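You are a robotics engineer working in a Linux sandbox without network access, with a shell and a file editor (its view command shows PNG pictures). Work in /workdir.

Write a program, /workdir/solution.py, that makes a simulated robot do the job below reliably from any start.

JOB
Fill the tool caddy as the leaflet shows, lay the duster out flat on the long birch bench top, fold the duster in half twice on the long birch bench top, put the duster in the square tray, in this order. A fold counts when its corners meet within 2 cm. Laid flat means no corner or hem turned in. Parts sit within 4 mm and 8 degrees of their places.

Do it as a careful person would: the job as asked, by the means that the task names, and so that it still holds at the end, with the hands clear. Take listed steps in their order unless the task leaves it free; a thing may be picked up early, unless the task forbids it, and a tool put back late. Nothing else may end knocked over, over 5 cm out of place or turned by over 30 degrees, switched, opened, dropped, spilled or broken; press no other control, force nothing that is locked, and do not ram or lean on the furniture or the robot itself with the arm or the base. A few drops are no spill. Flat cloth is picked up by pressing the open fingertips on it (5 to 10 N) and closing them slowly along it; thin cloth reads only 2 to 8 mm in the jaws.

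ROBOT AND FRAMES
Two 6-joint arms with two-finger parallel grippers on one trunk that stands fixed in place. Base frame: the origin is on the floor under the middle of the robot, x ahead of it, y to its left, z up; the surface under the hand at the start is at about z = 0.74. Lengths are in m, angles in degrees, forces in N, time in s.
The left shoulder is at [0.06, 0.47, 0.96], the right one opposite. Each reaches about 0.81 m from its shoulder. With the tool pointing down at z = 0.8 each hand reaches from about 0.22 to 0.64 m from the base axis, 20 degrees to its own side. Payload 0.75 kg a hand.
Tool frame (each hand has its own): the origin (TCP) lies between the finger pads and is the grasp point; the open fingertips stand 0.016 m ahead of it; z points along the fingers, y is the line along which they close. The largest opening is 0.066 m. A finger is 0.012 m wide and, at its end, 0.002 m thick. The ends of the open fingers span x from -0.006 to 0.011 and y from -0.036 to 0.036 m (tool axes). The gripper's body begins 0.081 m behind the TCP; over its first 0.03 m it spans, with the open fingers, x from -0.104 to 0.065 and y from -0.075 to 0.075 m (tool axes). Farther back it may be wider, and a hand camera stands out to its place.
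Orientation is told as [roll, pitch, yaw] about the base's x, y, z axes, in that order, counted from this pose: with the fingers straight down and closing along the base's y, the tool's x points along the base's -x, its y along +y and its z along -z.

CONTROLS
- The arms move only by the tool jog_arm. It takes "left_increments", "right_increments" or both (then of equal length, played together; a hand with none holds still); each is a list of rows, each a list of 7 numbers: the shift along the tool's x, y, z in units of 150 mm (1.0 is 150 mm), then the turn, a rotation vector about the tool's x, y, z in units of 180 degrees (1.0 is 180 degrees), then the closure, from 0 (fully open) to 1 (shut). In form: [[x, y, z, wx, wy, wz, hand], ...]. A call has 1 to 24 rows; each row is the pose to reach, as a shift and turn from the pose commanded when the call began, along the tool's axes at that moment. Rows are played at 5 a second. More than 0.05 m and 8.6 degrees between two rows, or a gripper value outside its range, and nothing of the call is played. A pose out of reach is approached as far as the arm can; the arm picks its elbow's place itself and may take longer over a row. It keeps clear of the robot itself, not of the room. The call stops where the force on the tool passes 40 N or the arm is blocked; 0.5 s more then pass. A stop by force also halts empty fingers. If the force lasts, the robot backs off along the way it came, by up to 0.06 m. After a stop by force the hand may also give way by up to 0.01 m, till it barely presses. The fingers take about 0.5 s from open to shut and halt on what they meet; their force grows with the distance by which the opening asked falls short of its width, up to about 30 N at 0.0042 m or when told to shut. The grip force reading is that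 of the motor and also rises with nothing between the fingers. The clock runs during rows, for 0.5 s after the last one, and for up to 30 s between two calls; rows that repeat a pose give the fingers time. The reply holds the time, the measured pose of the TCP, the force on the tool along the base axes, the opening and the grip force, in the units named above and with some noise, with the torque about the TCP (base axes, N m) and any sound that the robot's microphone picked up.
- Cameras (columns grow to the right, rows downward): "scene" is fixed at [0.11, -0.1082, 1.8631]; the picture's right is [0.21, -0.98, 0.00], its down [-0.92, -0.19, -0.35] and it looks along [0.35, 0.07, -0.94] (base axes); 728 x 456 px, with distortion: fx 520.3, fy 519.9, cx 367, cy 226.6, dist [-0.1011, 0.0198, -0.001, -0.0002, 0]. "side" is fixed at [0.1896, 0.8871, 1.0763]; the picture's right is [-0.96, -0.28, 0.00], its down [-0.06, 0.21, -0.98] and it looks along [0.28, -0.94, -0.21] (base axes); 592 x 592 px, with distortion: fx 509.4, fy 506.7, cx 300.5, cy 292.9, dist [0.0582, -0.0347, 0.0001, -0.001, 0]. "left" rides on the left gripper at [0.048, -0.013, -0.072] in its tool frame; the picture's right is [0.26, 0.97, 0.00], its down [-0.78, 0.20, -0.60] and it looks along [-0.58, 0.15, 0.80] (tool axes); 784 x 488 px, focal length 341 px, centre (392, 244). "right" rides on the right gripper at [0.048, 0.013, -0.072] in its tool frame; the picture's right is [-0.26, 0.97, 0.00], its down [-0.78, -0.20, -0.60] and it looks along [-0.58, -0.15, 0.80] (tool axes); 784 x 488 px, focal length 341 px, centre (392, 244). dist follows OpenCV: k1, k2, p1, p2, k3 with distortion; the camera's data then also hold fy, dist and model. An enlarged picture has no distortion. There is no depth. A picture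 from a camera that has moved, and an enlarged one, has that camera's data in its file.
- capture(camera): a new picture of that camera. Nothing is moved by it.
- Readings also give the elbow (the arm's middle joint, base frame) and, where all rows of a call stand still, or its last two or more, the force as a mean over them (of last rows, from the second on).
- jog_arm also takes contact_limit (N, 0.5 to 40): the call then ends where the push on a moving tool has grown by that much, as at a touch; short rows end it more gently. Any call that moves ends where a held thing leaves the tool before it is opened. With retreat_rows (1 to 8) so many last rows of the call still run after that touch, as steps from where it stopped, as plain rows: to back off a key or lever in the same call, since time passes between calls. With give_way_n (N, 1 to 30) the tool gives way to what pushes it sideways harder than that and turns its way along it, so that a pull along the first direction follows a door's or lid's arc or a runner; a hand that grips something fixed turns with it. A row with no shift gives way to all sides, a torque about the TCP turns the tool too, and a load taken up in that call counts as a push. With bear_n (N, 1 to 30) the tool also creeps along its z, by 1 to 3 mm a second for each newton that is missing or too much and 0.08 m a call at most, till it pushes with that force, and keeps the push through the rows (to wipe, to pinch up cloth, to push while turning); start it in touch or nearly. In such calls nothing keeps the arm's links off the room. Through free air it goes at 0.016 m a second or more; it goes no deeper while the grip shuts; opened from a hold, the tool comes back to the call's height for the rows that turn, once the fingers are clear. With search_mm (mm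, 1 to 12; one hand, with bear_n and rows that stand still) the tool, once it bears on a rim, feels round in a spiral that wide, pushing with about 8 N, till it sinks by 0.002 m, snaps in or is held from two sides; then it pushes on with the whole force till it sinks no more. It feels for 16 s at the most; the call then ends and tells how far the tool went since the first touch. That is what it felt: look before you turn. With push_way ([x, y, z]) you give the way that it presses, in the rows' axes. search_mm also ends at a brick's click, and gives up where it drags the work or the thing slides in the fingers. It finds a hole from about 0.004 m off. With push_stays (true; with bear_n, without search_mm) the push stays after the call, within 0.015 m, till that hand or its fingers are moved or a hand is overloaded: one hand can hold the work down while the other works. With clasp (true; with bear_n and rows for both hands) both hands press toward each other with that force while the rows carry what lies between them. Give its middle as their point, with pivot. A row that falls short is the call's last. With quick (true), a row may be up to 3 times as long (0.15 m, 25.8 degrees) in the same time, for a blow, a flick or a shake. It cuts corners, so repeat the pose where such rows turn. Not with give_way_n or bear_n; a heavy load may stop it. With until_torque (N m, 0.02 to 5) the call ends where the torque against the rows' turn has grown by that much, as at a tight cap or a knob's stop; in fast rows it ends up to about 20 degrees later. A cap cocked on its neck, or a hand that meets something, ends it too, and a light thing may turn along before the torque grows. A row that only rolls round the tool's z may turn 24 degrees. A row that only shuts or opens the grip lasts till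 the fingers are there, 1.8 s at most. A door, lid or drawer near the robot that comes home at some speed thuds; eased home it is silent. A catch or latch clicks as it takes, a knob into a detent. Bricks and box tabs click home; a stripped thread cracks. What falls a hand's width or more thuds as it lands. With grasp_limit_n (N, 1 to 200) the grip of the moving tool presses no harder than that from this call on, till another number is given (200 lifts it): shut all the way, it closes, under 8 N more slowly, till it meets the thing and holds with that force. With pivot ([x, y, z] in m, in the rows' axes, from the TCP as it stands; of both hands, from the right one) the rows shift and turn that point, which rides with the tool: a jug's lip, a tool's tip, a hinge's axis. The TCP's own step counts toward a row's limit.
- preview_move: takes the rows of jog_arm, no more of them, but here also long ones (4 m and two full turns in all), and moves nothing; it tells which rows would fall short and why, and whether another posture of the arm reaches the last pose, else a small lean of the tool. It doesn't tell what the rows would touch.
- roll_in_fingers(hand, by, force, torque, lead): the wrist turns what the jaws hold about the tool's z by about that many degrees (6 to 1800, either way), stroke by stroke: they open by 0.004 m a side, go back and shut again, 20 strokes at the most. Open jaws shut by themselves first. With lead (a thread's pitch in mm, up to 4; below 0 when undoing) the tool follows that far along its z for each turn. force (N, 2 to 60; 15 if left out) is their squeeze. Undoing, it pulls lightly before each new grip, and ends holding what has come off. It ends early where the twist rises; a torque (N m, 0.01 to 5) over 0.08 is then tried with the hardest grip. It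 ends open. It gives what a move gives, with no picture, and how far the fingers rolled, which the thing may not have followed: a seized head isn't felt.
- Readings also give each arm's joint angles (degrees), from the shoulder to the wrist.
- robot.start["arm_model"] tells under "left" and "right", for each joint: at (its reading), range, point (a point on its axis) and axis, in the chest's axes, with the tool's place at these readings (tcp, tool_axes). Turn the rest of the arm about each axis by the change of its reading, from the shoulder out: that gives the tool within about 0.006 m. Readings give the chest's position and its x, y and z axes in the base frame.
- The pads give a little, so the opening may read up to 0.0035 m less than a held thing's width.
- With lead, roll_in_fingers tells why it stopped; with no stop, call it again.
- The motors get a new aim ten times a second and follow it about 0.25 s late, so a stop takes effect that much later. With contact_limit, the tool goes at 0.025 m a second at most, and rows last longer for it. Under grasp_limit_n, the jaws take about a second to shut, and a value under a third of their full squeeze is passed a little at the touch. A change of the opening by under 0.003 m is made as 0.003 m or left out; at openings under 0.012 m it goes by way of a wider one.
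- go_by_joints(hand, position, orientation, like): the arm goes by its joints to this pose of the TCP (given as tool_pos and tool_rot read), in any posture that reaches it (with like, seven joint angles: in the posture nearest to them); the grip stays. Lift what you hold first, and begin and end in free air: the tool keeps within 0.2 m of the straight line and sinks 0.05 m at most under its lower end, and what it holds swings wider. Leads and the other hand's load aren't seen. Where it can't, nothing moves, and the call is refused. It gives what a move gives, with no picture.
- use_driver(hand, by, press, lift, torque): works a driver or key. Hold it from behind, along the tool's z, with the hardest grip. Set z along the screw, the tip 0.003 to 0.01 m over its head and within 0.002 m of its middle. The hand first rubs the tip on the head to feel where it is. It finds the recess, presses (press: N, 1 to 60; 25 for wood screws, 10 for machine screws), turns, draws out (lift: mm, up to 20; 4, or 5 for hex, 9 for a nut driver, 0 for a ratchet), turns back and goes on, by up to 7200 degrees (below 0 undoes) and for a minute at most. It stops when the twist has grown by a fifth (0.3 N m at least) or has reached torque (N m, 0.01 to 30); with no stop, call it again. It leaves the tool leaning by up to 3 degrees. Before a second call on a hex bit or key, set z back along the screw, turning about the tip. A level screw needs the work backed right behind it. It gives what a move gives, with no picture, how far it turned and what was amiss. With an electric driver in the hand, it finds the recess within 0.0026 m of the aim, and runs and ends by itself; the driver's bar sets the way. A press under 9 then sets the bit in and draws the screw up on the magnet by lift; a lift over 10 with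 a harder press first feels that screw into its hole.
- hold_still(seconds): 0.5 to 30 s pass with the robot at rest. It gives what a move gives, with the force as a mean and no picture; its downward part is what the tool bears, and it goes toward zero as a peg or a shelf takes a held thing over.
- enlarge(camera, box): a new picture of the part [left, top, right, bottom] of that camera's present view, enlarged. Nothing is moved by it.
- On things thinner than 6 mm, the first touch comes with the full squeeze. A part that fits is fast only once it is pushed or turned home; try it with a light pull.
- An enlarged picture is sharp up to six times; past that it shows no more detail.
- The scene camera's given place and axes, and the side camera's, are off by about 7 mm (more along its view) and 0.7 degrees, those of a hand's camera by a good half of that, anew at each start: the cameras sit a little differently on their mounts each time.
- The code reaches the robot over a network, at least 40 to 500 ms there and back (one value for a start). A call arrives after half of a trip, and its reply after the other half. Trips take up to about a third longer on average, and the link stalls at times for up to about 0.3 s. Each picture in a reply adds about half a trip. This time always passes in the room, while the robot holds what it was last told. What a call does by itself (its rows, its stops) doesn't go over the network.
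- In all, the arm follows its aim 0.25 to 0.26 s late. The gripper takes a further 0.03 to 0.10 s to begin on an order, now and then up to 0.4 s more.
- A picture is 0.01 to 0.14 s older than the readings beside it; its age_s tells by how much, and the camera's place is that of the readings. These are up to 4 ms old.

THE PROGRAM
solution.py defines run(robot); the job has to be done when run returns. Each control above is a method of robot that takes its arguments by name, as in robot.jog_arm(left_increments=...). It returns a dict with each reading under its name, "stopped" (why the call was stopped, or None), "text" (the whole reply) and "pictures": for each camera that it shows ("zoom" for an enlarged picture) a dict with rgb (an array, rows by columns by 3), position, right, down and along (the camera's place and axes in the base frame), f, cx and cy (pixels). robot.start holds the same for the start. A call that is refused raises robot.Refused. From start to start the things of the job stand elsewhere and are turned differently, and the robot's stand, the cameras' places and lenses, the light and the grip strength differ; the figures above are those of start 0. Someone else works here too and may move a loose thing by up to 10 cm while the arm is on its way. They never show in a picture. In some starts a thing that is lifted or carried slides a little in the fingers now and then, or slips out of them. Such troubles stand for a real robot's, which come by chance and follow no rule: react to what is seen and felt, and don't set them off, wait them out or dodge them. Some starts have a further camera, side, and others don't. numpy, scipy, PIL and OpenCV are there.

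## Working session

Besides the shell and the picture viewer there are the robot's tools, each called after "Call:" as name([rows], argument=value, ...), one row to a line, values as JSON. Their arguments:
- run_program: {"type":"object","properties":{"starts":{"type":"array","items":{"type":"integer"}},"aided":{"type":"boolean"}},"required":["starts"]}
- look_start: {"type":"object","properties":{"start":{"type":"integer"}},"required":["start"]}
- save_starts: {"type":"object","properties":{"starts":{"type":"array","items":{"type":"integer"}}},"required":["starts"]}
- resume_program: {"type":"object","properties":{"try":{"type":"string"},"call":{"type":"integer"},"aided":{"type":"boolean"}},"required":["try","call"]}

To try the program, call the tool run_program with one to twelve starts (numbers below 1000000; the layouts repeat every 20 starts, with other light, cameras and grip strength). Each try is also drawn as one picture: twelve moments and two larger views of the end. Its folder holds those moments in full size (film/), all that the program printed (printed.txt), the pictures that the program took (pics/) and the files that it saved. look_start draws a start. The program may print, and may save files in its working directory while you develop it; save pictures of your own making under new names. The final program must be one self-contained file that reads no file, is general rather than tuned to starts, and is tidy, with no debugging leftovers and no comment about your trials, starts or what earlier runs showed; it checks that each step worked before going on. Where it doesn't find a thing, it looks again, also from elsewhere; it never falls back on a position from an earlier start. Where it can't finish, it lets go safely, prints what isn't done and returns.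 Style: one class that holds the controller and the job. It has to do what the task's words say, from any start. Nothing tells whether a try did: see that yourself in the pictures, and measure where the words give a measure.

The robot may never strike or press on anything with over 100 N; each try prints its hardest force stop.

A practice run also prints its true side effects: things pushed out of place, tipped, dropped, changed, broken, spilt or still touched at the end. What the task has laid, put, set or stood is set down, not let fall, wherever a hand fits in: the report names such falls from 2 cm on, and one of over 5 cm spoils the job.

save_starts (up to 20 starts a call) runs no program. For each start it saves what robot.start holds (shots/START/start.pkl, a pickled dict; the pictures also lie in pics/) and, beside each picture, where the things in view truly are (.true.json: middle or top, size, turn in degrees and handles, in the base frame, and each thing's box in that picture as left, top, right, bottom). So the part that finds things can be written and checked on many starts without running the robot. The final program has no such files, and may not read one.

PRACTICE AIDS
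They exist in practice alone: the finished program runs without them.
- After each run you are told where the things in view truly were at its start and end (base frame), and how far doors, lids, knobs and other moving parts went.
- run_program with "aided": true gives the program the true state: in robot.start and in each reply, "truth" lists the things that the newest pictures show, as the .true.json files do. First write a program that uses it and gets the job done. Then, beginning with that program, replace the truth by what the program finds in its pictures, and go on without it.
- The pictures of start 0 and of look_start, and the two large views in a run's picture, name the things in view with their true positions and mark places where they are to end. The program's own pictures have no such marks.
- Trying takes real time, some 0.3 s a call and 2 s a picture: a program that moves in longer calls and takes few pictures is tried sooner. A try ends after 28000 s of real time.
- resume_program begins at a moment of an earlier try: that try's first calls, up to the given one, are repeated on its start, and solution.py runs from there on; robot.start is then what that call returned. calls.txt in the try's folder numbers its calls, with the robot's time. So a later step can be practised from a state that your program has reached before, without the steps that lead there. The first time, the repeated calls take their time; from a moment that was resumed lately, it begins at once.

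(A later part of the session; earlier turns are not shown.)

View /workdir/v/b.png

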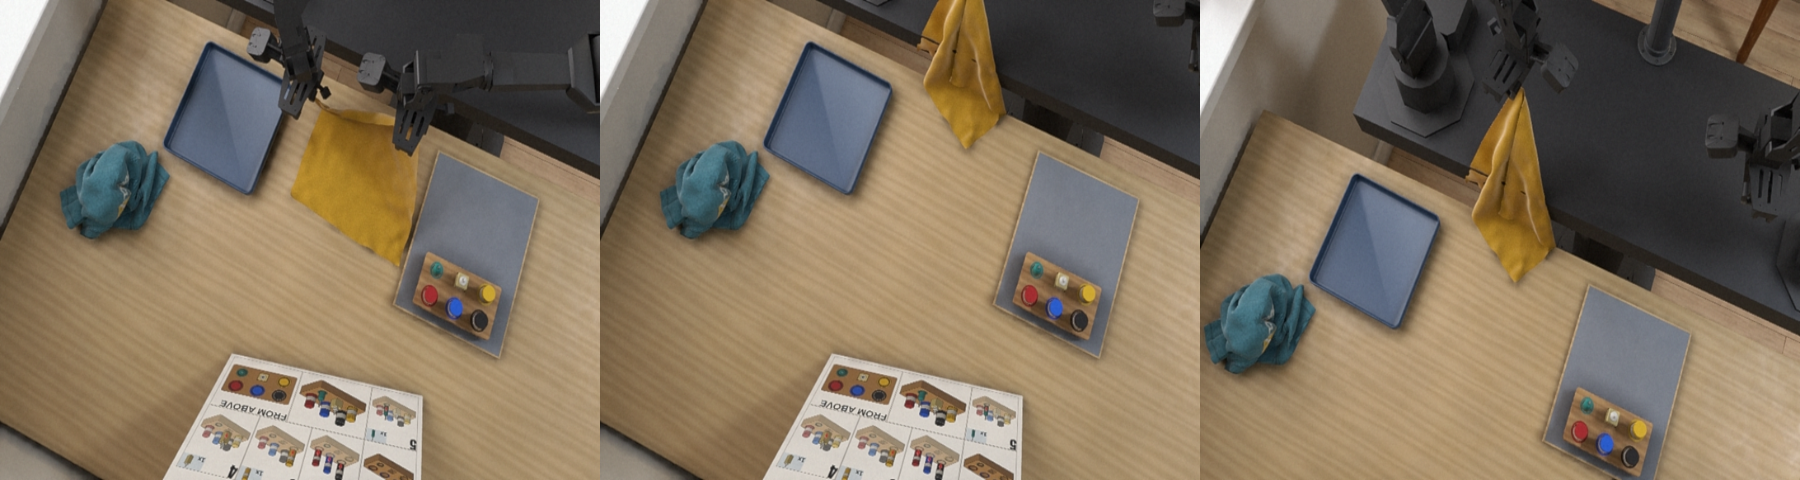

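```bash
cd /workdir; cat parts/00_head.py; cat parts/50_cloth_moves.py
```

```text
"""Fill the tool caddy, then flatten the duster, fold it twice and put it in the tray.

Lengths are in metres, angles in radians unless a name says otherwise, and poses are
4 x 4 matrices in the base frame.
"""
from collections import namedtuple
from itertools import permutations, product
from types import SimpleNamespace as Record

import cv2
import numpy as np
from scipy import ndimage
from scipy.optimize import least_squares
from scipy.spatial.transform import Rotation

# The robot.
HANDS = ("left", "right")
SIDE = {"left": -1.0, "right": 1.0}
DEGREE = np.pi / 180
UP = np.array([0.0, 0.0, 1.0])
FINGERS_DOWN = np.diag([-1.0, 1.0, -1.0])
FLANGE = np.array([[0.0, 0.0, 1.0], [0.0, 1.0, 0.0], [-1.0, 0.0, 0.0]])
JOINT_LOW = DEGREE * np.array([-165, -95, 34, -100, 20, -168])
JOINT_HIGH = DEGREE * np.array([165, 64, 165, 100, 120, 168])
JOINT_PLAY = DEGREE * np.array([[-0.3, -0.75, -0.4, -0.14, -0.14, -0.14],
                                [0.3, 0.5, 0.3, 0.14, 0.14, 0.14]])
JOINT_GIVE = 0.42 * DEGREE
PARKED = DEGREE * np.array([80, -20, 115, 0, 85, 0])
STAND = (0.2, 0.85)
REACH = 0.768
PINCH_REACH = 0.68
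FULL_OPENING = 0.066
FINGERTIP = 0.016
HAND_CAMERA = np.array([0.048, 0.0, -0.072])

# The bench and the things on it.
BENCH = 0.74
BOARD = np.array([0.30, 0.25, 0.009])
CADDY = np.array([0.092, 0.172, 0.034])
BOARD_TOP = BENCH + BOARD[2]
CADDY_TOP = BOARD_TOP + CADDY[2]
TRAY = np.array([0.23, 0.23, 0.025])
WOOD = np.array([0.28, -0.42])
GREY = np.array([-0.03, 0.05, 5.02])
# The caddy's holes as the leaflet shows them from above, and the coloured rings round them.
HOLES = {
    "red tube": (0.023, -0.056), "blue tube": (0.023, 0.0), "black tube": (0.023, 0.056),
    "yellow tube": (-0.023, 0.056), "dropper": (-0.023, 0.0), "punch": (-0.023, -0.056),
}
RINGS = {
    "red tube": (0.01685, (0.90, 0.46)), "blue tube": (0.01685, (-0.96, 1.13)),
    "black tube": (0.01685, (-0.27, 0.46)), "yellow tube": (0.01685, (-0.07, -0.77)),
    "punch": (0.01285, (-1.04, 0.31)),
}
# The parts, in the leaflet's order. Each is a profile of (height, half width, material up to there).
PARTS = {colour + " tube": [(0, 0.012, colour), (0.001, 0.013, colour), (0.032, 0.013, colour),
                            (0.049, 0.013, "white"), (0.067, 0.0133, colour), (0.068, 0.0124, colour),
                            (0.068, 0, colour)] for colour in ("red", "blue", "black", "yellow")}
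PARTS["dropper"] = [(0, 0.0105, "cream"), (0.0015, 0.012, "cream"), (0.0505, 0.012, "cream"),
                    (0.052, 0.0105, "cream"), (0.052, 0.0075, "cream"), (0.0615, 0.0075, "white"),
                    (0.066, 0.0032, "white"), (0.08, 0.0016, "white"), (0.08, 0, "white")]
PARTS["punch"] = [(0, 0.0078, "teal"), (0.0012, 0.009, "teal"), (0.0505, 0.009, "teal"),
                  (0.0595, 0.004, "teal"), (0.0595, 0.002, "teal"), (0.084, 0.002, "steel"),
                  (0.084, 0, "steel")]
# Materials: their tint, how pale it may look, and the range of their brightness (see shades).
MATERIALS = {
    "red": (1.15, 0.05, 0.4, 3.8, 5.2), "blue": (-0.68, 0.72, 0.5, 4.0, 5.3),
    "yellow": (0.22, -1.22, 0.55, 4.0, 5.3), "teal": (-0.82, -0.03, 0.5, 4.0, 5.1),
    "black": (0.02, 0.01, 0, 3.0, 4.2), "white": (0.02, -0.04, 0, 5.15, 6.0),
    "cream": (0.09, -0.34, 0.85, 4.6, 5.5), "steel": (0.01, -0.04, 0, 4.2, 5.1),
}
HOLE_DEPTH = 0.024
GRIP_HEIGHT = 0.05
LEANS = (-65, -55, -45, 0, 20, 45, 55, 65)
DUSTER = 0.30
STAGGER = 0.004  # The first fold is laid so far to the left, as the second one pushes its inner layer out.
INSETS = (0.0, 0.01, -0.007, 0.02, 0.032)  # By how much a grip may be moved along a hem to find room.
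MOST_LAYS = 45
LATE = (5400, 6400, 7000)  # From these times on, folds are judged with more and more leeway.
LEEWAYS = (0.0, 0.004, 0.02)
LAST_ROUND, LAST_LAY = 7200, 7700  # The times after which the duster is not laid out anew.
STEPS = ["fill the caddy", "lay the duster flat", "fold it once", "fold it again", "put it in the tray"]
CORNERS = np.array([(-1, 1, 0), (-1, -1, 0), (1, -1, 0), (1, 1, 0)])

# A place to pinch cloth: the opening, the degrees that the pleat may be off, how sure it is to be a
# corner, the slope by which the fingertip on that side is to stand lower than the other, the way
# toward the fingertip that is to stand still while the jaws close, and the berth to give the tray.
Grip = namedtuple("Grip", "point width leeway trust dip still berth",
                  defaults=(0.0, np.zeros(3), np.zeros(3), 0.004))


def turn(vector):
    """The rotation matrix of a rotation vector."""
    return cv2.Rodrigues(np.array(vector, float))[0]


def turn_of(axes):
    """The rotation vector of a rotation matrix."""
    return Rotation.from_matrix(axes).as_rotvec()


def frame(position=(0, 0, 0), axes=np.eye(3)):
    pose = np.eye(4)
    pose[:3, :3], pose[:3, 3] = axes, position
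    return pose


def nudge(six):
    """The pose made of a shift and a rotation vector."""
    return frame(six[:3], turn(six[3:]))


def difference(start, end):
    """The shift and rotation vector from one pose to another, in the axes of the first."""
    step = np.linalg.inv(start) @ end
    return np.r_[step[:3, 3], turn_of(step[:3, :3])]


def carry(pose, points):
    return np.asarray(points) @ pose[:3, :3].T + pose[:3, 3]


def shifted(pose, shift):
    return frame(pose[:3, 3] + shift, pose[:3, :3])


def at_height(point, height):
    return np.array([point[0], point[1], height])


def pointing(yaw=0.0, lean=0.0, roll=0.0):
    """Tool axes with the fingers down, leaning toward the heading yaw."""
    return turn([0, 0, yaw]) @ turn([0, -lean, 0]) @ turn([roll, 0, 0]) @ FINGERS_DOWN


def length(vectors):
    return np.linalg.norm(vectors, axis=-1)


def unit(vectors):
    return vectors / np.maximum(length(vectors), 1e-12)[..., None]


def heading(vector):
    return np.arctan2(vector[1], vector[0])


def wrapped(angle):
    return (angle + np.pi) % (2 * np.pi) - np.pi


def spin(angle):
    return frame(axes=turn(angle * UP))


def circle(count):
    angles = np.arange(count) * 2 * np.pi / count
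    return np.c_[np.cos(angles), np.sin(angles), np.zeros(count)]


def shades(rgb, blur=0.7):
    """Per pixel: log red over green, log blue over green, and log brightness."""
    logs = np.log(cv2.GaussianBlur(rgb.astype(np.float32), (0, 0), blur) + 10)
    red, green, blue = cv2.split(logs)
    return cv2.merge([red - green, blue - green, (red + green + blue) / 3])


def likeness(colours, materials):
    """From 0 to 1, how well shades fit rows of the table of materials."""
    materials = np.asarray(materials)
    tint, bright = materials[..., :2], colours[..., 2]
    share = np.clip((colours[..., :2] * tint).sum(-1) / (tint ** 2).sum(-1), materials[..., 2], 1.15)
    hue = length(colours[..., :2] - share[..., None] * tint) / (0.11 + 0.08 * length(tint))
    light = (bright - np.clip(bright, materials[..., 3], materials[..., 4])) / 0.25
    return np.nan_to_num(np.exp(-(hue ** 2 + light ** 2) / 2))


def project(view, points, pose=None):
    """The pixels of points in a view, whose camera may be given another pose."""
    pose = view.pose if pose is None else pose
    local = (np.asarray(points) - pose[:3, 3]) @ pose[:3, :3]
    plane = local[..., :2] / np.maximum(local[..., 2:], 1e-3)
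    if view.bend is not None:
        square = np.minimum((plane ** 2).sum(-1, keepdims=True), 2.0)
        plane = plane * (1 + view.bend[0] * square + view.bend[1] * square ** 2)
    return plane * view.focal + view.centre


def sample(image, pixels):
    """The image's values at pixels, NaN outside it."""
    count = pixels.size // 2
    grid = np.resize(pixels.astype(np.float32), (count // 1000 + 1, 1000, 2))
    values = cv2.remap(image, grid, None, cv2.INTER_LINEAR, borderValue=(np.nan,) * 4)
    return values.reshape(-1, *image.shape[2:])[:count].reshape(pixels.shape[:-1] + image.shape[2:])


def ground(low, high, height, cell):
    """A grid of points on a level plane; rows go along x and columns along y."""
    x, y = np.meshgrid(np.arange(low[0], high[0], cell), np.arange(low[1], high[1], cell),
                       indexing="ij")
    return np.dstack([x, y, np.full_like(x, height)])


def annulus(inner, outer, cell):
    """A filter kernel that averages between two radii."""
    reach = int(0.026 / cell)
    radius = np.hypot(*np.mgrid[-reach:reach + 1, -reach:reach + 1]) * cell
    kernel = ((radius >= inner) & (radius <= outer)).astype(np.float32)
    return kernel / kernel.sum()


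def mesh(profile):
    """The facets of a part, and each facet's four borders, which run anticlockwise round it."""
    rims = [(0, 0, profile[0][2])]
    for height, radius, material in profile:
        pieces = 1 + int((height - rims[-1][0]) / 0.007)
        rims += [(*rim, material) for rim in np.linspace(rims[-1][:2], (height, radius), pieces + 1)[1:]]
    spokes = circle(24)
    square = np.minimum(1 / np.abs(spokes).max(1, keepdims=True), 1.34)
    corners = np.array([spokes * radius * (square if material == "cream" and radius > 0.01 else 1)
                        + height * UP for height, radius, material in rims])
    onward = np.roll(corners, -1, 1)
    starts = np.array([corners[:-1], onward[:-1], onward[1:], corners[1:]]).reshape(4, -1, 3)
    index = np.arange(starts.shape[1]).reshape(-1, 24)
    beyond = np.array([np.r_[index[:1], index[:-1]], np.roll(index, -1, 1),
                       np.r_[index[1:], index[-1:]], np.roll(index, 1, 1)]).ravel()
    middles, normals = starts.mean(0), np.cross(starts[2] - starts[0], starts[3] - starts[1])
    own = np.tile(index.ravel(), 4)
    materials = np.repeat([MATERIALS[material] for *_, material in rims[1:]], 24, 0)
    return Record(height=profile[-1][0], radius=profile[1][1], middles=middles, normals=normals,
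                  own=own, beyond=beyond, materials=materials[own],
                  differ=(materials[own] != materials[beyond]).any(1),
                  convex=((middles[beyond] - middles[own]) * normals[own]).sum(1) < 1e-12,
                  ends=np.stack([starts, np.roll(starts, -1, 0)], 2).reshape(-1, 2, 3))

    # ---- Seeing and handling cloth ----

    def choose_ground(self):
        """Fix the near left corner of the square between board and tray on which the duster is laid."""
        board = carry(self.board, CORNERS * BOARD / 2)
        spare = board[:, 1].min() - carry(self.tray, CORNERS * TRAY / 2)[:, 1].max() - DUSTER
        self.origin = np.array([max(board[:, 0].min() - 0.01, STAND[0] + 0.09),
                                board[:, 1].min() - np.clip(spare / 2, 0.01, 0.025), BENCH])

    def spot(self, ahead, across, height=0.0):
        """A point over the duster's square, counted from its near left corner."""
        return self.origin + (ahead, -across, height)

    def find_cloth(self, middle, reach, cell):
        """A view of the whole duster, a grid on the bench, its shades, and which of it is duster."""
        for _ in range(5):
            low, high = middle[:2] - reach, middle[:2] + reach
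            view = self.look_down(low, high)
            grid = ground(low, high, BENCH + 0.003, cell)
            colours = np.nan_to_num(sample(view.shades, project(view, grid)))
            blue = colours[..., 1]
            yellow = np.median(blue[(blue < -0.1) & (blue > -0.5)]) - blue
            labels, _ = ndimage.label(ndimage.binary_opening(yellow > 0.17, iterations=2))
            sizes = np.bincount(labels[(labels > 0) & (yellow > 0.45)], minlength=1)
            mask = ndimage.binary_fill_holes(labels == sizes.argmax())
            if sizes.max() * cell ** 2 < 0.002:
                middle, reach = self.spot(0.25, 0.15), (0.4, 0.7)
            elif mask.sum() > mask[3:-3, 3:-3].sum() or np.max(reach) > 0.5:
                middle, reach = grid[mask].mean(0), 0.33
            else:
                return view, grid, colours, mask
        raise RuntimeError("the duster was not found")

    def see_cloth(self, middle=None, reach=0.3):
        """The duster's outline as seen from above, with its tips and its corners from the near left on."""
        self.park(*set(HANDS) - set(self.pleats))
        cell = 0.001
        view, grid, colours, mask = self.find_cloth(self.spot(0.19, 0.19) if middle is None else middle, reach, cell)
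        contour = max(cv2.findContours(np.uint8(mask), cv2.RETR_EXTERNAL, cv2.CHAIN_APPROX_NONE)[0],
                      key=len)[:, 0, ::-1]
        core = ndimage.binary_erosion(mask, iterations=4)
        cloth = Record(view=view, outline=grid[tuple(contour.T)], inside=grid[core], light=colours[core, 2], lines=None,
                       middle=grid[mask].mean(0), share=mask.sum() * (cell / DUSTER) ** 2,
                       yaw=((cv2.minAreaRect(np.float32(contour))[2] + 45) % 90 - 45) * DEGREE)
        cover = cv2.filter2D(np.float32(mask), -1, annulus(0, 0.025, cell))[tuple(contour.T)]
        cover = ndimage.gaussian_filter1d(cover, 2, mode="wrap")
        peaks = (cover == ndimage.minimum_filter1d(cover, 41, mode="wrap")) & (cover < 0.45)
        cloth.tips = [self.describe_tip(cloth, index) for index in np.flatnonzero(peaks)]
        self.find_corners(cloth)
        return cloth

    def describe_tip(self, cloth, index):
        """A point of the outline, the way into the cloth, and how much it looks like a bare corner."""
        point = cloth.outline[index]
        ways = [[unit(np.subtract(*cloth.outline.take(index + way * np.array(arc), 0, mode="wrap")))
                 for way in (-1, 1)] for arc in ((22, 4), (75, 25))]
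        angle, broad = (np.degrees(np.arccos(np.clip(before @ after, -1, 1))) for before, after in ways)
        near = np.argsort(length(cloth.inside - point))[:400]
        square = max(np.exp(-((angle - 91) / 14) ** 2), 0.7 * np.exp(-((broad - 91) / 14) ** 2))
        return Record(point=point, index=index, angle=angle,
                      inward=unit(unit(cloth.inside[near].mean(0) - point) + sum(ways[0])),
                      trust=square * min(1.0, 0.04 / cloth.light[near].std()))

    def find_corners(self, cloth):
        """Where the duster's sides would meet, where its outline ends toward there, and the gaps between."""
        axes, corners, ends = turn(cloth.yaw * UP), [], []
        for signs in CORNERS:
            points = cloth.outline @ axes * signs
            near = length(points - points[points.sum(1).argmax()]) < 0.05
            corners.append(at_height(axes @ (points[near].max(0) * signs), BENCH))
            outward = cloth.outline @ turn(np.clip(cloth.yaw, -0.2, 0.2) * UP) @ signs
            ends.append(at_height(cloth.outline[outward > outward.max() - 0.002].mean(0), BENCH))
        cloth.corners, cloth.ends = np.array(corners), np.array(ends)
        cloth.gaps = length((cloth.outline - cloth.corners[:, None])[..., :2]).min(1)
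        cloth.sides = length(np.roll(cloth.corners, -1, 0) - cloth.corners)

    def fingertip(self, hand):
        return carry(self.pose(hand), FINGERTIP * UP)
< truncated lines 315-367 >
...nts + 0.001 * step),
                                                                 FINGERTIP * UP)[2] for step in np.eye(6)])
        return joints + JOINT_GIVE * force * sinks / 0.001

    def pinch(self, *plans, again=True):
        """Take the cloth with one or both hands, if need be `again`; tells whether all took it."""
        self.pleats.update({plan.hand: plan for plan in plans})
        self.park(*set(HANDS) - set(self.pleats))
        for plan in plans:
            self.closure[plan.hand] = 1 - plan.width / FULL_OPENING
        self.move({plan.hand: self.route(plan.hand, shifted(plan.pose, 0.05 * UP), 0.87) for plan in plans})
        self.gather(plans)
        if empty := [plan for plan in plans if again and not self.has_cloth(plan.hand)]:
            self.move({plan.hand: shifted(plan.pose, 0.035 * UP) for plan in empty}, stride=0.015)
            self.set_opening([plan.hand for plan in empty], empty[0].width + 0.006)
            self.gather(empty)
        taken = all(map(self.has_cloth, self.pleats))
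        self.misses = 0 if taken else self.misses + 1
        return taken

    def gather(self, plans, force=4):
        """Press the open fingertips on the cloth and close them along it."""
        self.move({plan.hand: shifted(plan.pose, 0.012 * UP) for plan in plans}, stride=0.015)
        lows, courses, closings = {}, {}, {}
        for plan in plans:
            hand = plan.hand
            self.trim(hand, FINGERTIP * UP, plan.point, 0.0015, 2)
            lows[hand] = shifted(self.pose(hand), UP * (BENCH - self.fingertip(hand)[2]))
            touch, press = self.inverse(hand, lows[hand]), self.pressing(hand, lows[hand], force)
            lows[hand] = shifted(lows[hand], plan.sweep)
            swept = self.pressing(hand, lows[hand], force)
            courses[hand] = [*np.linspace(self.joints(hand), touch, 3)[1:], *np.linspace(touch, press, 4), press,
                             *np.linspace(press, swept, 9), swept, swept]
            closings[hand] = np.r_[[self.closure[hand]] * 8, np.linspace(self.closure[hand], 1, 9), 1]
        if self.play(courses, closings, grasp_limit_n=25):
            self.play({hand: course[-3:] for hand, course in courses.items()})
        self.move({hand: shifted(low, 0.006 * UP) for hand, low in lows.items()}, stride=0.005)
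        self.pinched(*plans)

    def smooth(self, pin, outward):
        """Pin the cloth with one fingertip while the other one strokes it outward; tells if there was room."""
        hands = sorted(HANDS, key=lambda hand: length(pin - self.links[hand].shoulder))
        plans = (self.plan_pinch(hand, Grip(pin + outward * width / 2, width, leeway, 0.0, -2.5 * DEGREE * outward),
                                 heading(outward) + np.pi / 2, either_way=True)
                 for leeway, width, hand in product((15, 45), (0.066, 0.054), hands))
        plan = next(filter(None, plans), None)
        if plan:
            widths = np.linspace(0.004, plan.width, 10)
            outward = at_height(plan.pose[:3, 1], 0) * np.sign(plan.pose[:3, 1] @ outward)
            self.rub(plan.hand, [shifted(plan.pose, outward * (width - plan.width) / 2) for width in widths], widths)
        return plan is not None

    def corner_stroke(self, cloth, own):
        """Where to pin the duster and which way to stroke it, for a corner that is turned in."""
        outward = turn(cloth.yaw * UP) @ unit(CORNERS[own])
        return cloth.corners[own] - min(2 * cloth.gaps[own] + 0.015, 0.06) * outward, outward

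    def slide(self, cloth, shift, swing=0.0):
        """Press both fingertips on the duster near its leading edge, and draw and turn it on the bench."""
        way = unit(shift)
        point = cloth.middle + way * (((cloth.outline - cloth.middle) @ way).max() - 0.045)
        hands = sorted(HANDS, key=lambda hand: length(point - self.links[hand].shoulder))
        plans = (self.plan_pinch(hand, Grip(point, 0.06, 30), heading(way), either_way=True) for hand in hands)
        plan = next(filter(None, plans), None)
        if plan:
            hand, lever = plan.hand, plan.pose[:3, 3] - at_height(cloth.middle, BENCH)
            poses = [frame(plan.pose[:3, 3] + part * shift + turn(part * swing * UP) @ lever - lever,
                           turn(part * swing * UP) @ plan.pose[:3, :3])
                     for part in np.linspace(0, 1, 4 + int(length(shift) / 0.008))]
            self.rub(hand, poses, [plan.width] * len(poses))
            for grip in self.released:
                grip.point = grip.point + shift

    def rub(self, hand, poses, widths):
        """Press the fingertips lightly on the cloth, take them through poses and openings, and lift them."""
        self.park(*set(HANDS) - {hand})
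        self.closure[hand] = 1 - widths[0] / FULL_OPENING
        self.move({hand: self.route(hand, shifted(poses[0], 0.05 * UP), 0.85) + [shifted(poses[0], 0.015 * UP)]})
        rows = [self.pressing(hand, pose, 2) for pose in poses]
        self.play({hand: [*np.linspace(self.joints(hand), rows[0], 6)[1:], *rows, rows[-1]]},
                  {hand: 1 - np.r_[[widths[0]] * 5, widths, widths[-1]] / FULL_OPENING})
        self.move({hand: self.eased(hand, shifted(self.pose(hand), 0.05 * UP))}, stride=0.015)

    def has_cloth(self, hand):
        return 0.00025 < self.opening(hand) < 0.016

    def holding_pose(self, hand, point):
        """The tool pose with the fingertips at a point and the pleat about as wanted."""
        outward, pleat = self.outward(hand, point), self.pleats[hand]
        axes = turn(pleat.tilt) @ pointing(np.clip(pleat.yaw, outward - 2.3, outward + 2.3))
        return self.eased(hand, frame(point - FINGERTIP * axes[:, 2], axes), FINGERTIP, 0.06)

    def lead_cloth(self, paths, stride=0.025):
        """Take fingertips through points; tells whether the hands still have the cloth."""
        paths = {hand: list(path) for hand, path in paths.items()}
        for _ in range(3):
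            if not all(map(self.has_cloth, paths)):
                return False
            if not self.move({hand: [self.holding_pose(hand, point) for point in path]
                              for hand, path in paths.items()}, stride):
                break
            hand, path = next(iter(paths.items()))
            here = self.fingertip(hand)
            legs = [length(here - a) + length(here - b) - length(a - b) for a, b in zip(path, path[1:])]
            done = 1 + int(np.argmin(legs)) if legs and min(legs) < 0.01 else 0
            paths = {hand: path[done:] for hand, path in paths.items()}
        return all(map(self.has_cloth, paths))

    def let_go(self):
        """Open the hands that are at the cloth and lift them; what still hangs is laid down first."""
        if not self.pleats:
            return
        holding = [hand for hand in self.pleats if self.has_cloth(hand)]
        if len(holding) == 1:
            ahead, _, height = self.fingertip(holding[0]) - self.origin
            if height > 0.045 or ahead < 0:
                self.unhand(set(self.pleats) - set(holding))
                self.park(*set(HANDS) - set(holding))
                self.lead_cloth({holding[0]: [self.spot(0.2, 0.14, max(height, 0.15)), self.spot(0.05, 0.06, 0.012)]})
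        if not self.misses:
            self.released = [Record(point=at_height(self.fingertip(hand), BENCH), trust=self.pleats[hand].trust)
                             for hand in holding]
        self.unhand(list(self.pleats))

    def unhand(self, hands):
        if hands:
            self.set_opening(hands, 0.024, 3)
            self.move({hand: [self.eased(hand, shifted(self.pose(hand), height * UP)) for height in (0.012, 0.07)]
                       for hand in hands})
            self.pleats = {hand: pleat for hand, pleat in self.pleats.items() if hand not in hands}

    def drag_out(self, plan):
        """Let the duster hang from one tip and lay it out behind that tip."""
        if self.pinch(plan) and self.lead_cloth({"right": [self.fingertip("right") + 0.15 * UP]}):
            plan.yaw = wrapped(plan.yaw - plan.along - 50 * DEGREE) + 15 * DEGREE
            self.lead_cloth({"right": [self.spot(*point) for point in (
                (0.24, 0.28, 0.44), (0.42, 0.35, 0.44), (0.42, 0.33, 0.39),
                (0.3, 0.235, 0.3), (0.07, 0.075, 0.06), (0.02, 0.04, 0.012))]}, 0.031)
        self.let_go()

    def lead_pair(self, paths, span):
        """Take the hands, `span` apart, through the same points (ahead, height) or each through its own."""
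        paths = np.broadcast_to(paths, (2, *np.shape(paths)[-2:]))
        widths = np.sqrt(np.maximum(span ** 2 - length(paths[0] - paths[1]) ** 2, min(span, 0.2) ** 2))
        return self.lead_cloth({hand: [self.spot(ahead, (DUSTER + SIDE[hand] * width) / 2, height)
                                       for (ahead, height), width in zip(path, widths)]
                                for hand, path in zip(HANDS, paths)})

    def hoist(self, left, right):
        """Lift the pinched duster clear of the bench and draw it taut; tells how far apart the hands are."""
        apart = self.fingertip("right") - self.fingertip("left")
        span = min(length(apart) - 0.01, 0.265)
        middle = (self.fingertip("right") + self.fingertip("left")) / 2
        swing = wrapped(-np.pi / 2 - heading(apart))
        steps = 1 + int(abs(swing) / 0.5)
        for step in range(steps + 1):
            centre = middle + step / steps * (self.spot(0.12, DUSTER / 2) - middle)
            centre[2] = BENCH + 0.14 + 0.2 * step / steps
            half = span / 2 * turn(swing * step / steps * UP) @ unit(at_height(apart, 0))
            for plan in (left, right):
                plan.yaw += swing / steps * (step > 0)
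            self.lead_cloth({hand: [centre + SIDE[hand] * half] for hand in HANDS}, 0.031)
        for span in np.linspace(min(span + 0.012, 0.265), 0.266, 2 + int((0.255 - span) / 0.014)):
            self.lead_pair([(0.12, 0.34)], span)
            apart = length(self.fingertip("left") - self.fingertip("right"))
            if span - apart > 0.007:
                return apart
        return span

    def far_hem(self, cloth):
        """The middle of the duster's far hem, the way along it to the right, and the way beyond it."""
        along = unit(cloth.ends[2] - cloth.ends[3])
        return cloth.ends[2:].mean(0), along, np.cross(UP, along)

    def grip_depths(self, cloth):
        """How far the left and the right hand's fingertips are from the far hem."""
        middle, _, onward = self.far_hem(cloth)
        return np.array([(middle - self.fingertip(hand)) @ onward for hand in HANDS])

    def far_hem_is_whole(self, cloth):
        tips = [self.describe_tip(cloth, length(cloth.outline - end).argmin()) for end in cloth.ends[2:]]
        return 0.255 < length(cloth.ends[2] - cloth.ends[3]) < 0.31 and self.crookedness(cloth, *tips) < 0.02

    def spread(self, plans):
        """Hold the duster by two points and lay it down, square and taut, by drawing it toward the robot."""
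        if self.pinch(*plans):
            span = self.hoist(*plans)
            shoulder = self.links["left"].shoulder - self.origin
            far = min(0.36, self.board[0, 3] + 0.235 - self.origin[0],
                      shoulder[0] + np.sqrt(REACH ** 2 - (shoulder[1] + (DUSTER - span) / 2) ** 2))
            if self.lead_pair([(far - 0.06, 0.345), (far, 0.31), (far - 0.05, 0.255), (far - 0.135, 0.195),
                               (0.04, 0.06), (0.02, 0.02)], span):
                cloth = self.see_cloth()
                depths = self.grip_depths(cloth)
                self.say('hems', (DUSTER - depths) * 1000, round(cloth.yaw / DEGREE), round(span, 3), self.far_hem_is_whole(cloth))
                if self.far_hem_is_whole(cloth) and 0.13 < depths.min() < min(0.235, far - 0.095):
                    return self.fetch(span, depths)
                # Only a duster that lies broadly on the bench may be drawn as far as the bench's edge.
                broad = cloth.share > 0.55 and depths.min() > 0.2
                self.lead_pair([(np.clip(far - 0.335, -0.025, 0.02) if broad else 0.02, 0.01)], span)
        self.let_go()

    def reach_of_far_hem(self, cloth, spare):
        """How far ahead the far hem may lie for the left hand to get at its corner with some reach to spare."""
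        shoulder = self.links["left"].shoulder
        square = (PINCH_REACH - spare) ** 2 - (shoulder[1] - cloth.ends[3, 1] + 0.016) ** 2
        return np.clip(shoulder[0] + np.sqrt(max(square, 0.0)) - self.origin[0], 0.145 - 2 * spare, 0.19 - spare)

    def draw_near(self, span, depths, spare=0.0, goal=0.18):
        """Lift the held hem until the far one has slid within reach; gives the duster as it is seen then."""
        excess = np.minimum(depths - goal - 0.01, 0.1)
        for _ in range(4):
            if not self.lead_pair([[(-0.01 - min(more, 0.0), np.clip(more / 0.7, 0.012, 0.23))]
                                   for more in excess], span):
                return None
            cloth = self.see_cloth()
            misses = cloth.ends[:1:-1, 0] - self.origin[0] - self.reach_of_far_hem(cloth, spare) - (0, 1.5 * spare)
            self.say('draw', excess * 1000, misses * 1000)
            if (misses < (0.005, 0.013)).all():
                break
            excess += (0.85 - 10 * spare) * misses
        return cloth

    def fetch(self, span, depths):
        """Draw the far hem within reach by the held one, and lay that one down in a loose fold."""
        if cloth := self.draw_near(span, depths, 0.015):
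            # The far hem should stay bare, but the fold must not hang far over the bench's edge.
            far = cloth.ends[:1:-1, 0] - self.origin[0]
            brink = self.board[0, 3] - BOARD[0] / 2 - 0.065 - self.origin[0]
            limits = np.maximum(far.min() - 0.08, 2 * brink + 0.28 - far)
            tips = [self.fingertip(hand) - self.origin for hand in HANDS]
            self.lead_pair([[(ahead + min(0.7 * height * out, max(0.0, limit - ahead)), 0.012 + 0.7 * height * up)
                             for out, up in ((0, 1), (0.5, 0.75), (1, 0.05))]
                            for (ahead, _, height), limit in zip(tips, limits)], span)
        self.let_go()
        cloth = self.see_cloth()
        for own in (2, 3):
            if 0.012 < cloth.gaps[own] < 0.04:
                self.say('SMOOTH', own, own)
                self.smooth(*self.corner_stroke(cloth, own))
        self.released, self.fetched = [Record(point=end, trust=0.0) for end in cloth.ends[:2]], True

    def take_near_hem(self, plans, again=True):
        """Pinch the near corners and hold them square; tells how far apart they are, or None."""
        if not self.pinch(*plans, again=again):
            return None
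        apart = plans[1].point - plans[0].point
        for plan in plans:
            plan.yaw += wrapped(-np.pi / 2 - heading(apart))
        return min(length(apart), 0.268)
```

```bash
cd /workdir; cat parts/70_fold.py; cat parts/80_work.py
```

```text
    # ---- Folding the duster and putting it away ----

    def edge_grip(self, cloth, corner, toward, inset, lip, width, dip, still=0.5):
        """A grip of the edge from a corner toward a point, with the outer fingertip `lip` beyond it."""
        along = unit(at_height(toward - corner, 0))
        inward = unit(np.cross(UP, along) * (np.cross(UP, along) @ (cloth.middle - corner)))
        point = cloth.outline[length(cloth.outline - corner - inset * along + 0.006 * inward).argmin()]
        width += 0.003 * min(self.misses, 2)
        return Grip(point + (width / 2 - lip) * inward, width, 0, 0.0, -dip * DEGREE * inward, still * inward, 0.0)

    def room(self, cloth):
        """How far the duster stays from the board on its left and from the tray on its right."""
        return [((np.abs(carry(np.linalg.inv(pose), cloth.outline)[:, :2]) - size[:2] / 2).max(1)).min()
                for pose, size in ((self.board, BOARD), (self.tray, TRAY))]

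    def arrange(self, cloth, need):
        """Slide the duster square and clear of the board, with the room it needs before the tray."""
        for _ in range(3):
            left, right = self.room(cloth)
            shift = (left - max(0.004, min((left + right) / 2, left + right - need - 0.005))) * np.array([0, 1, 0])
            shift[0] = max(0.0, self.origin[0] - cloth.corners[:2, 0].min())
            self.say('room', round(left * 1000), round(right * 1000), shift * 1000, round(cloth.yaw / DEGREE))
            square = abs(cloth.yaw) < 8 * DEGREE
            if min(left, right - need) > 0 and shift[0] < 0.025 and square or length(shift) < 0.005:
                break
            self.slide(cloth, shift + 0.005 * unit(shift), -cloth.yaw)
            cloth = self.see_cloth()
        return cloth

    def extent(self, cloth, way, places):
        """How far a straight edge of the partly hidden duster lies along a way, level with some places."""
        across = np.cross(way, UP)
        bands = np.round((cloth.outline - cloth.middle) @ across / 0.005) * 0.005
        levels, edge = np.array([(band, (cloth.outline[bands == band] @ way).max())
                                 for band in np.unique(bands)]).T
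        shown = edge > np.percentile(edge, 90) - 0.022
        line = least_squares(lambda line: np.r_[(np.polyval(line, levels) - edge)[shown], 0.04 * line[0]],
                             [0, np.percentile(edge, 80)], loss="cauchy", f_scale=0.002).x
        return np.polyval(line, (places - cloth.middle) @ across)

    def dark_lines(self, cloth, corner):
        """The dark lines that the edges of upper layers draw, as distances inward from a corner's two sides."""
        if cloth.lines is None:
            half = np.ptp(cloth.outline, axis=0)[:2] / 2 + 0.02
            low, high = cloth.middle[:2] - half, cloth.middle[:2] + half
            view, grid = self.look_down(low, high), ground(low, high, BENCH + 0.003, 0.0008)
            light = np.nan_to_num(sample(view.shades, project(view, grid))) @ (1 / 6, -1 / 3, 1)
            xx, xy, yy = (4 * ndimage.gaussian_filter(light, 2, order) for order in ((2, 0), (1, 1), (0, 2)))
            ridge = (xx + yy) / 2 + np.hypot((xx - yy) / 2, xy)
            cloth.lines = grid[(ridge > 0.03) & (ridge > 0.75 * ndimage.maximum_filter(ridge, 5))]
        return ((cloth.corners[corner] - cloth.lines) @ turn(cloth.yaw * UP) * CORNERS[corner])[:, :2]

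    def hem_inset(self, cloth, corner, aside=0.0):
        """How far inside a corner an upper layer's edge shows, less `aside` at the left or right."""
        insets = self.dark_lines(cloth, corner)
        return (insets - (0, aside)).min(1)[insets.max(1) < 0.04].max(initial=0.0)

    def band_depth(self, cloth):
        """How far from the strip's far edge a hem that is turned back ends; 0 if none is."""
        deep, along = self.dark_lines(cloth, 3).T
        inside = (np.abs(deep - 0.08) < 0.04) & (np.abs(along - 0.145) < 0.125)
        return np.percentile(deep[inside], 90) if len(np.unique(np.round(along[inside] / 0.005))) > 22 else 0.0

    def rumple_depth(self, cloth):
        """How far from the packet's open corner its upper layer is rumpled or turned back; 0 if it is not."""
        insets = self.dark_lines(cloth, 3)
        insets = insets[(insets.min(1) > 0.03) & (insets.max(1) < 0.11)]
        return np.percentile(insets.mean(1), 90) if len(insets) > 60 else 0.0

    def take_for_folding(self, cloth, inset):
        """Pinch the near hem and draw the far one within reach.

        Gives the duster as it is seen then, the hands' span, and how much cloth lies beyond each grip.
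        """
        grips = [self.edge_grip(cloth, *cloth.ends[pair], inset, 0.007, 0.028, 2) for pair in ([0, 1], [1, 0])]
        pairs = (self.plan_pair(*(grip._replace(leeway=leeway) for grip, leeway in zip(grips, leeways)))
                 for leeways in ((0, 0), (15, 0), (0, 15), (15, 15), (30, 30)))
        plans = next(filter(None, pairs), None)
        sides, goal = length(cloth.ends[:2] - cloth.ends[:1:-1]), self.reach_of_far_hem(cloth, 0.0)
        self.say('hem sides', sides * 1000, ((cloth.ends - self.origin)[:, :2] * [1000, -1000]).round().astype(int).tolist()); self.meet('flat')
        span = plans and self.take_near_hem(plans, again=False)
        if span and self.lead_cloth({plan.hand: [plan.point + (-0.008, 0, 0.012)] for plan in plans}):
            depths = self.grip_depths(self.see_cloth())
            self.say('hems', (sides - depths) * 1000)
            if (sides - depths).max() < 0.024 and (cloth := self.draw_near(span, depths, goal=goal)):
                return cloth, span, sides - depths
        return None

    def lay_on_far_hem(self, cloth, span, hems):
        """Bring the held hem close to the far one, then as much farther as puts the fold in the middle."""
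        middle, along, onward = self.far_hem(cloth)
        for plan in self.pleats.values():
            plan.yaw += heading(onward) - 2 * plan.swerve
        aims = (middle + np.outer([-span / 2 - STAGGER, span / 2 - STAGGER], along)
                - np.outer(hems + 0.025 + np.array([0.75, -0.75]) * STAGGER, onward))
        path = [height * UP - short * onward
                for short, height in ((0.115, 0.11), (0.07, 0.095), (0.03, 0.05), (0.0, 0.016))]
        if not self.lead_cloth({hand: aim + path for hand, aim in zip(HANDS, aims)}, 0.015):
            return False
        held = self.see_cloth()
        far = middle @ onward + np.clip(self.extent(held, onward, aims) - middle @ onward, -0.005, 0.012)
        under = far + self.extent(held, -onward, aims)
        spare = under - DUSTER / 2 - np.array([0.375, -0.375]) * STAGGER
        spare = np.clip(spare * (np.abs(spare) < 0.035), -0.008, 0.014)
        advances = 0.018 + 0.6 * spare + 0.65 * spare.mean()
        self.say('under', under * 1000, 'drift', (far - middle @ onward) * 1000, 'adv', advances * 1000)
        laid = self.lead_cloth({hand: [aim + part * advance * onward + height * UP
                                       for part, height in ((0.3, 0.025), (1, 0.025), (1, 0.009))]
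                                for hand, aim, advance in zip(HANDS, aims, advances)}, 0.012)
        self.tails('fold1'); self.under(far, onward, aims)
        return laid

    def smooth_strip(self, cloth, corners):
        """Stroke the upper layer out over some of the strip's far corners."""
        for own in corners:
            inward = unit(cloth.corners[5 - own] - cloth.corners[own])
            back = unit(cloth.corners[3 - own] - cloth.corners[own])
            self.smooth(cloth.corners[own] + 0.056 * back + 0.036 * inward, -back); self.meet('s')
            self.smooth(cloth.corners[own] + 0.038 * back + 0.038 * inward, -unit(back + inward)); self.meet('s')

    def fold_away(self, cloth):
        """Take the near hem, draw the far half within reach, and lay the hem on the far one."""
        taken = self.take_for_folding(self.arrange(cloth, 0.003), 0.036)
        laid = taken and self.lay_on_far_hem(*taken)
        self.let_go()
        if laid:
            cloth = self.see_cloth(); self.meet('raw1'); self.detail(cloth, 'raw1')
            if depth := self.band_depth(cloth):
                self.say('BAND', round(depth * 1000))
                _, along, onward = self.far_hem(cloth)
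                for across in (0.15, 0.04, 0.26):
                    self.smooth(cloth.corners[3] + across * along - (depth + 0.01) * onward, onward); self.meet('b')
            self.smooth_strip(cloth, (3, 2))
            cloth = self.see_cloth(); self.meet('pre1'); self.detail(cloth, 'pre1')
            self.smooth_strip(cloth, [own for own in (3, 2)
                                      if max(self.hem_inset(cloth, own, 0.004), cloth.gaps[own]) > 0.009])

    def lay_on_left_end(self, cloth, strip, inset, sway):
        """Bring the held end close to the left one, then as much farther as puts the fold in the middle."""
        plan, onward = self.pleats["right"], unit(strip[1] - strip[0])
        left_end = cloth.corners[3] + (inset - 0.003) * np.cross(UP, onward)
        hem = length(strip[1] - strip[0]) - (left_end - self.fingertip("right")) @ onward
        self.say('hem', round(hem * 1000), round(length(strip[1] - strip[0]) * 1000))
        aim = left_end - ((hem + 0.032) / 2 + 0.016) * onward
        inward = np.cross(UP, onward)
        self.lead_cloth({"right": [aim - short * onward + part * sway * inward + height * UP for short, part, height
                                   in ((0.17, 0, 0.04), (0.13, 0.3, 0.085), (0.09, 0.7, 0.095))]}, 0.015)
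        for short, part, height, tilt in ((0.05, 1, 0.08, 20), (0.012, 1, 0.04, 30), (0.0, 0, 0.018, 30)):
            plan.tilt = tilt * DEGREE * inward
            if not self.lead_cloth({"right": [aim - short * onward + part * sway * inward + height * UP]}, 0.015):
                return False
        under = left_end @ onward + self.extent(self.see_cloth(), -onward, aim)
        spare = under - DUSTER / 2
        advance = np.clip(0.023 + 1.2 * spare * (abs(spare) < 0.03), 0.014, 0.04)
        self.say('under', round(under * 1000), 'adv', round(advance * 1000))
        laid = self.lead_cloth({"right": [aim + advance * onward + height * UP for height in (0.024, 0.014)]}, 0.012)
        self.tails('fold2'); self.under(left_end @ onward, onward, aim)
        return laid

    def smooth_packet(self, middle=None, rounds=3):
        """Stroke the packet's upper layers out wherever they lie short; just after folding, in any case."""
        for fresh in [middle is None] + [False] * (rounds - 1):
            cloth = self.see_cloth(middle); self.meet('raw2' if fresh else 'pre2'); self.detail(cloth, 'raw2' if fresh else 'pre2')
            onward = unit(cloth.corners[3] - cloth.corners[2])
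            inward, strokes = np.cross(UP, onward), []
            if depth := self.rumple_depth(cloth):
                strokes.append((cloth.corners[3] + (depth + 0.012) * (inward - onward), unit(onward - inward)))
            if not fresh and (depth or max(self.hem_inset(cloth, 0), cloth.gaps[0]) > 0.015):
                strokes.append((cloth.corners[0] - 0.035 * onward - 0.072 * inward, unit(inward + 0.3 * onward)))
            if fresh or depth or self.hem_inset(cloth, 3) > 0.013 or cloth.gaps[3] > 0.009:
                strokes.append((cloth.corners[[0, 3]].mean(0) - 0.06 * onward, onward))
                strokes.append((cloth.corners[3] + 0.04 * (inward - onward), unit(onward - inward)))
            self.say('strokes', round(depth * 1000), len(strokes))
            if abs(cloth.share - 0.25) > 0.05 or not any([self.smooth(*stroke) for stroke in strokes]):
                break

    def fold_across(self, cloth, inset=0.04, sway=0.0):
        """Take the strip's right end and lay it on the left end."""
        cloth = self.arrange(cloth, 0.018)
        onward = unit(cloth.corners[3] - cloth.corners[2])
        grip = self.edge_grip(cloth, cloth.corners[2], cloth.corners[1], inset, 0.004, 0.04, 3.5)
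        plan = self.plan_pinch("right", grip, heading(onward) + np.pi / 2, either_way=True)
        laid = (plan and self.pinch(plan, again=False) and self.opening("right") < 0.006
                and self.lead_cloth({"right": [plan.point - 0.008 * onward + 0.012 * UP]})
                and self.lay_on_left_end(self.see_cloth(), cloth.corners[2:], inset, sway))
        self.let_go()
        if laid:
            self.smooth_packet()

    def overhang(self, cloth):
        """The shift that would bring the duster clear of the tray's walls."""
        points = carry(np.linalg.inv(self.tray), cloth.outline)
        shift = np.maximum(0, -0.104 - points.min(0)) - np.maximum(0, points.max(0) - 0.104)
        return self.tray[:3, :3] @ at_height(shift, 0)

    def put_away(self, cloth):
        """Take the packet by its closed corner, where the folds tie all layers, and draw it into the tray."""
        if 0 < length(shift := self.overhang(cloth)) < 0.04:
            return self.slide(cloth, shift + 0.015 * unit(shift))
        outward = unit(cloth.corners[1] - cloth.corners[3])
        grip = Grip(cloth.corners[1] - (0.022 + 0.002 * min(self.misses, 2)) * outward, 0.06, 0)
        plan = self.plan_pinch("right", grip, heading(outward), either_way=True)
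        if plan and self.pinch(plan, again=False):
            self.meet('held')
            self.lead_cloth({"right": [self.fingertip("right") + 0.015 * outward + 0.05 * UP]}, 0.02)
            yaw, floor = plan.yaw - heading(outward), shifted(self.tray, UP * (BENCH - self.tray[2, 3]))
            for facing, path in (((0, -1, 0), [(0, 0.15, 0.06), (0.03, 0.04, 0.06)]),
                                 ((-1, -1, 0), [(-0.02, -0.02, 0.05), (-0.064, -0.064, 0.02)])):
                plan.yaw += wrapped(yaw + heading(floor[:3, :3] @ facing) - plan.yaw)
                self.lead_cloth({"right": carry(floor, path)}, 0.022)
        self.let_go()
        self.smooth_packet(self.tray[:3, 3], 1)

    # ---- The job ----

    def leeway(self):
        """By how much the duster may look worse than it should, which grows as time runs out."""
        return np.interp(self.state["clock"], LATE, LEEWAYS)

    def is_strip(self, cloth, leeway):
        """Whether the duster is folded once, with both layers reaching into its far corners."""
        ends, sides = cloth.sides[1::2], cloth.sides[::2]
        self.say('strip', cloth.sides * 1000, cloth.gaps * 1000, np.array([self.hem_inset(cloth, own, 0.004) for own in (3, 2)]) * 1000)
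        return (abs(cloth.share - 0.485) < 0.04 + 3 * leeway and np.abs(sides - 0.296).max() < 0.016 + leeway
                and np.abs(ends - 0.148).max() < 0.008 + leeway
                and (cloth.gaps < np.array([0.023, 0.023, 0.01, 0.01]) + leeway).all()
                and max(self.hem_inset(cloth, own, 0.004) for own in (2, 3)) < 0.0105 + 1.5 * leeway
                and not self.band_depth(cloth))

    def is_packet(self, cloth, leeway, side=0.1495):
        """Whether the duster is folded twice, with all layers reaching into its left corners."""
        self.say('packet', cloth.sides * 1000, cloth.gaps * 1000, np.array([self.hem_inset(cloth, own) for own in (3, 0)]) * 1000, round(self.rumple_depth(cloth) * 1000))
        return (abs(cloth.share - 0.245) < 0.04 + 2 * leeway and np.abs(cloth.sides - side).max() < 0.009 + leeway
                and (cloth.gaps < np.array([0.02, 0.028, 0.023, 0.0105]) + leeway).all()
                and self.hem_inset(cloth, 3) < 0.018 + 1.5 * leeway and self.hem_inset(cloth, 0) < 0.022 + 2 * leeway
                and (leeway > 0.01 or not self.rumple_depth(cloth)))

    def is_stowed(self, cloth, leeway):
        return length(self.overhang(cloth)) < 0.005 and self.is_packet(cloth, leeway, 0.1465)

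    def advance(self, cloth, step, ready, done):
        """Do a step, and again while it leaves the duster as it was; gives the duster if it is done."""
        for _ in range(4):
            step(cloth)
            self.find_tray()
            cloth = self.see_cloth(self.tray[:3, 3] if step == self.put_away else None)
            self.meet(step.__name__); self.detail(cloth, step.__name__); self.mark(f'g{self.n}')
            if done(cloth, self.leeway()):
                self.say('PASS', step.__name__)
                return cloth
            if not ready(cloth, self.leeway() + 0.003) or step == self.put_away and not self.overhang(cloth).any():
                break
        self.say('FAIL', step.__name__)
        if cloth.share < 0.56:  # The corners that folds have made are of no use for laying the duster out.
            self.released = [Record(point=corner, trust=0.0) for corner in cloth.corners[:2 + (cloth.share < 0.33)]]
        return None

    def do_duster(self):
        """Take the duster from stage to stage; where one is spoiled, begin again by laying it flat."""
        stages = ((self.fold_away, self.is_flat, self.is_strip), (self.fold_across, self.is_strip, self.is_packet),
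                  (self.put_away, self.is_packet, self.is_stowed))
        while self.state["clock"] < LAST_ROUND:
            self.undone = STEPS[1:]
            self.park(*HANDS)
            self.follow_caddy()
            cloth = self.flatten(); self.mark(f'flat{self.n}')
            for stage in stages:
                self.undone = self.undone[1:]
                if not (cloth := self.advance(cloth, *stage)):
                    break
            else:
                return
        raise RuntimeError("the folds did not come out true")

    def work(self):
        try:
            self.prepare()
            self.fill_caddy(); self.mark('caddy')
            self.do_duster()
            self.undone = STEPS[:1]
            self.fill_caddy()
        except (RuntimeError, self.robot.Refused) as trouble:
            print(f"Stopped: {trouble}. Not done: {', '.join(self.undone)}."); self.say('TROUBLE', repr(trouble))
            self.let_go()
        else:
            print("The caddy is filled, and the duster lies folded twice in the tray.")
            if self.leeway() > 0.002:
                print("Not made sure of: that the folds' corners meet within 2 cm.")
        self.park(*HANDS)


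def run(robot):
    Job(robot).work()
```

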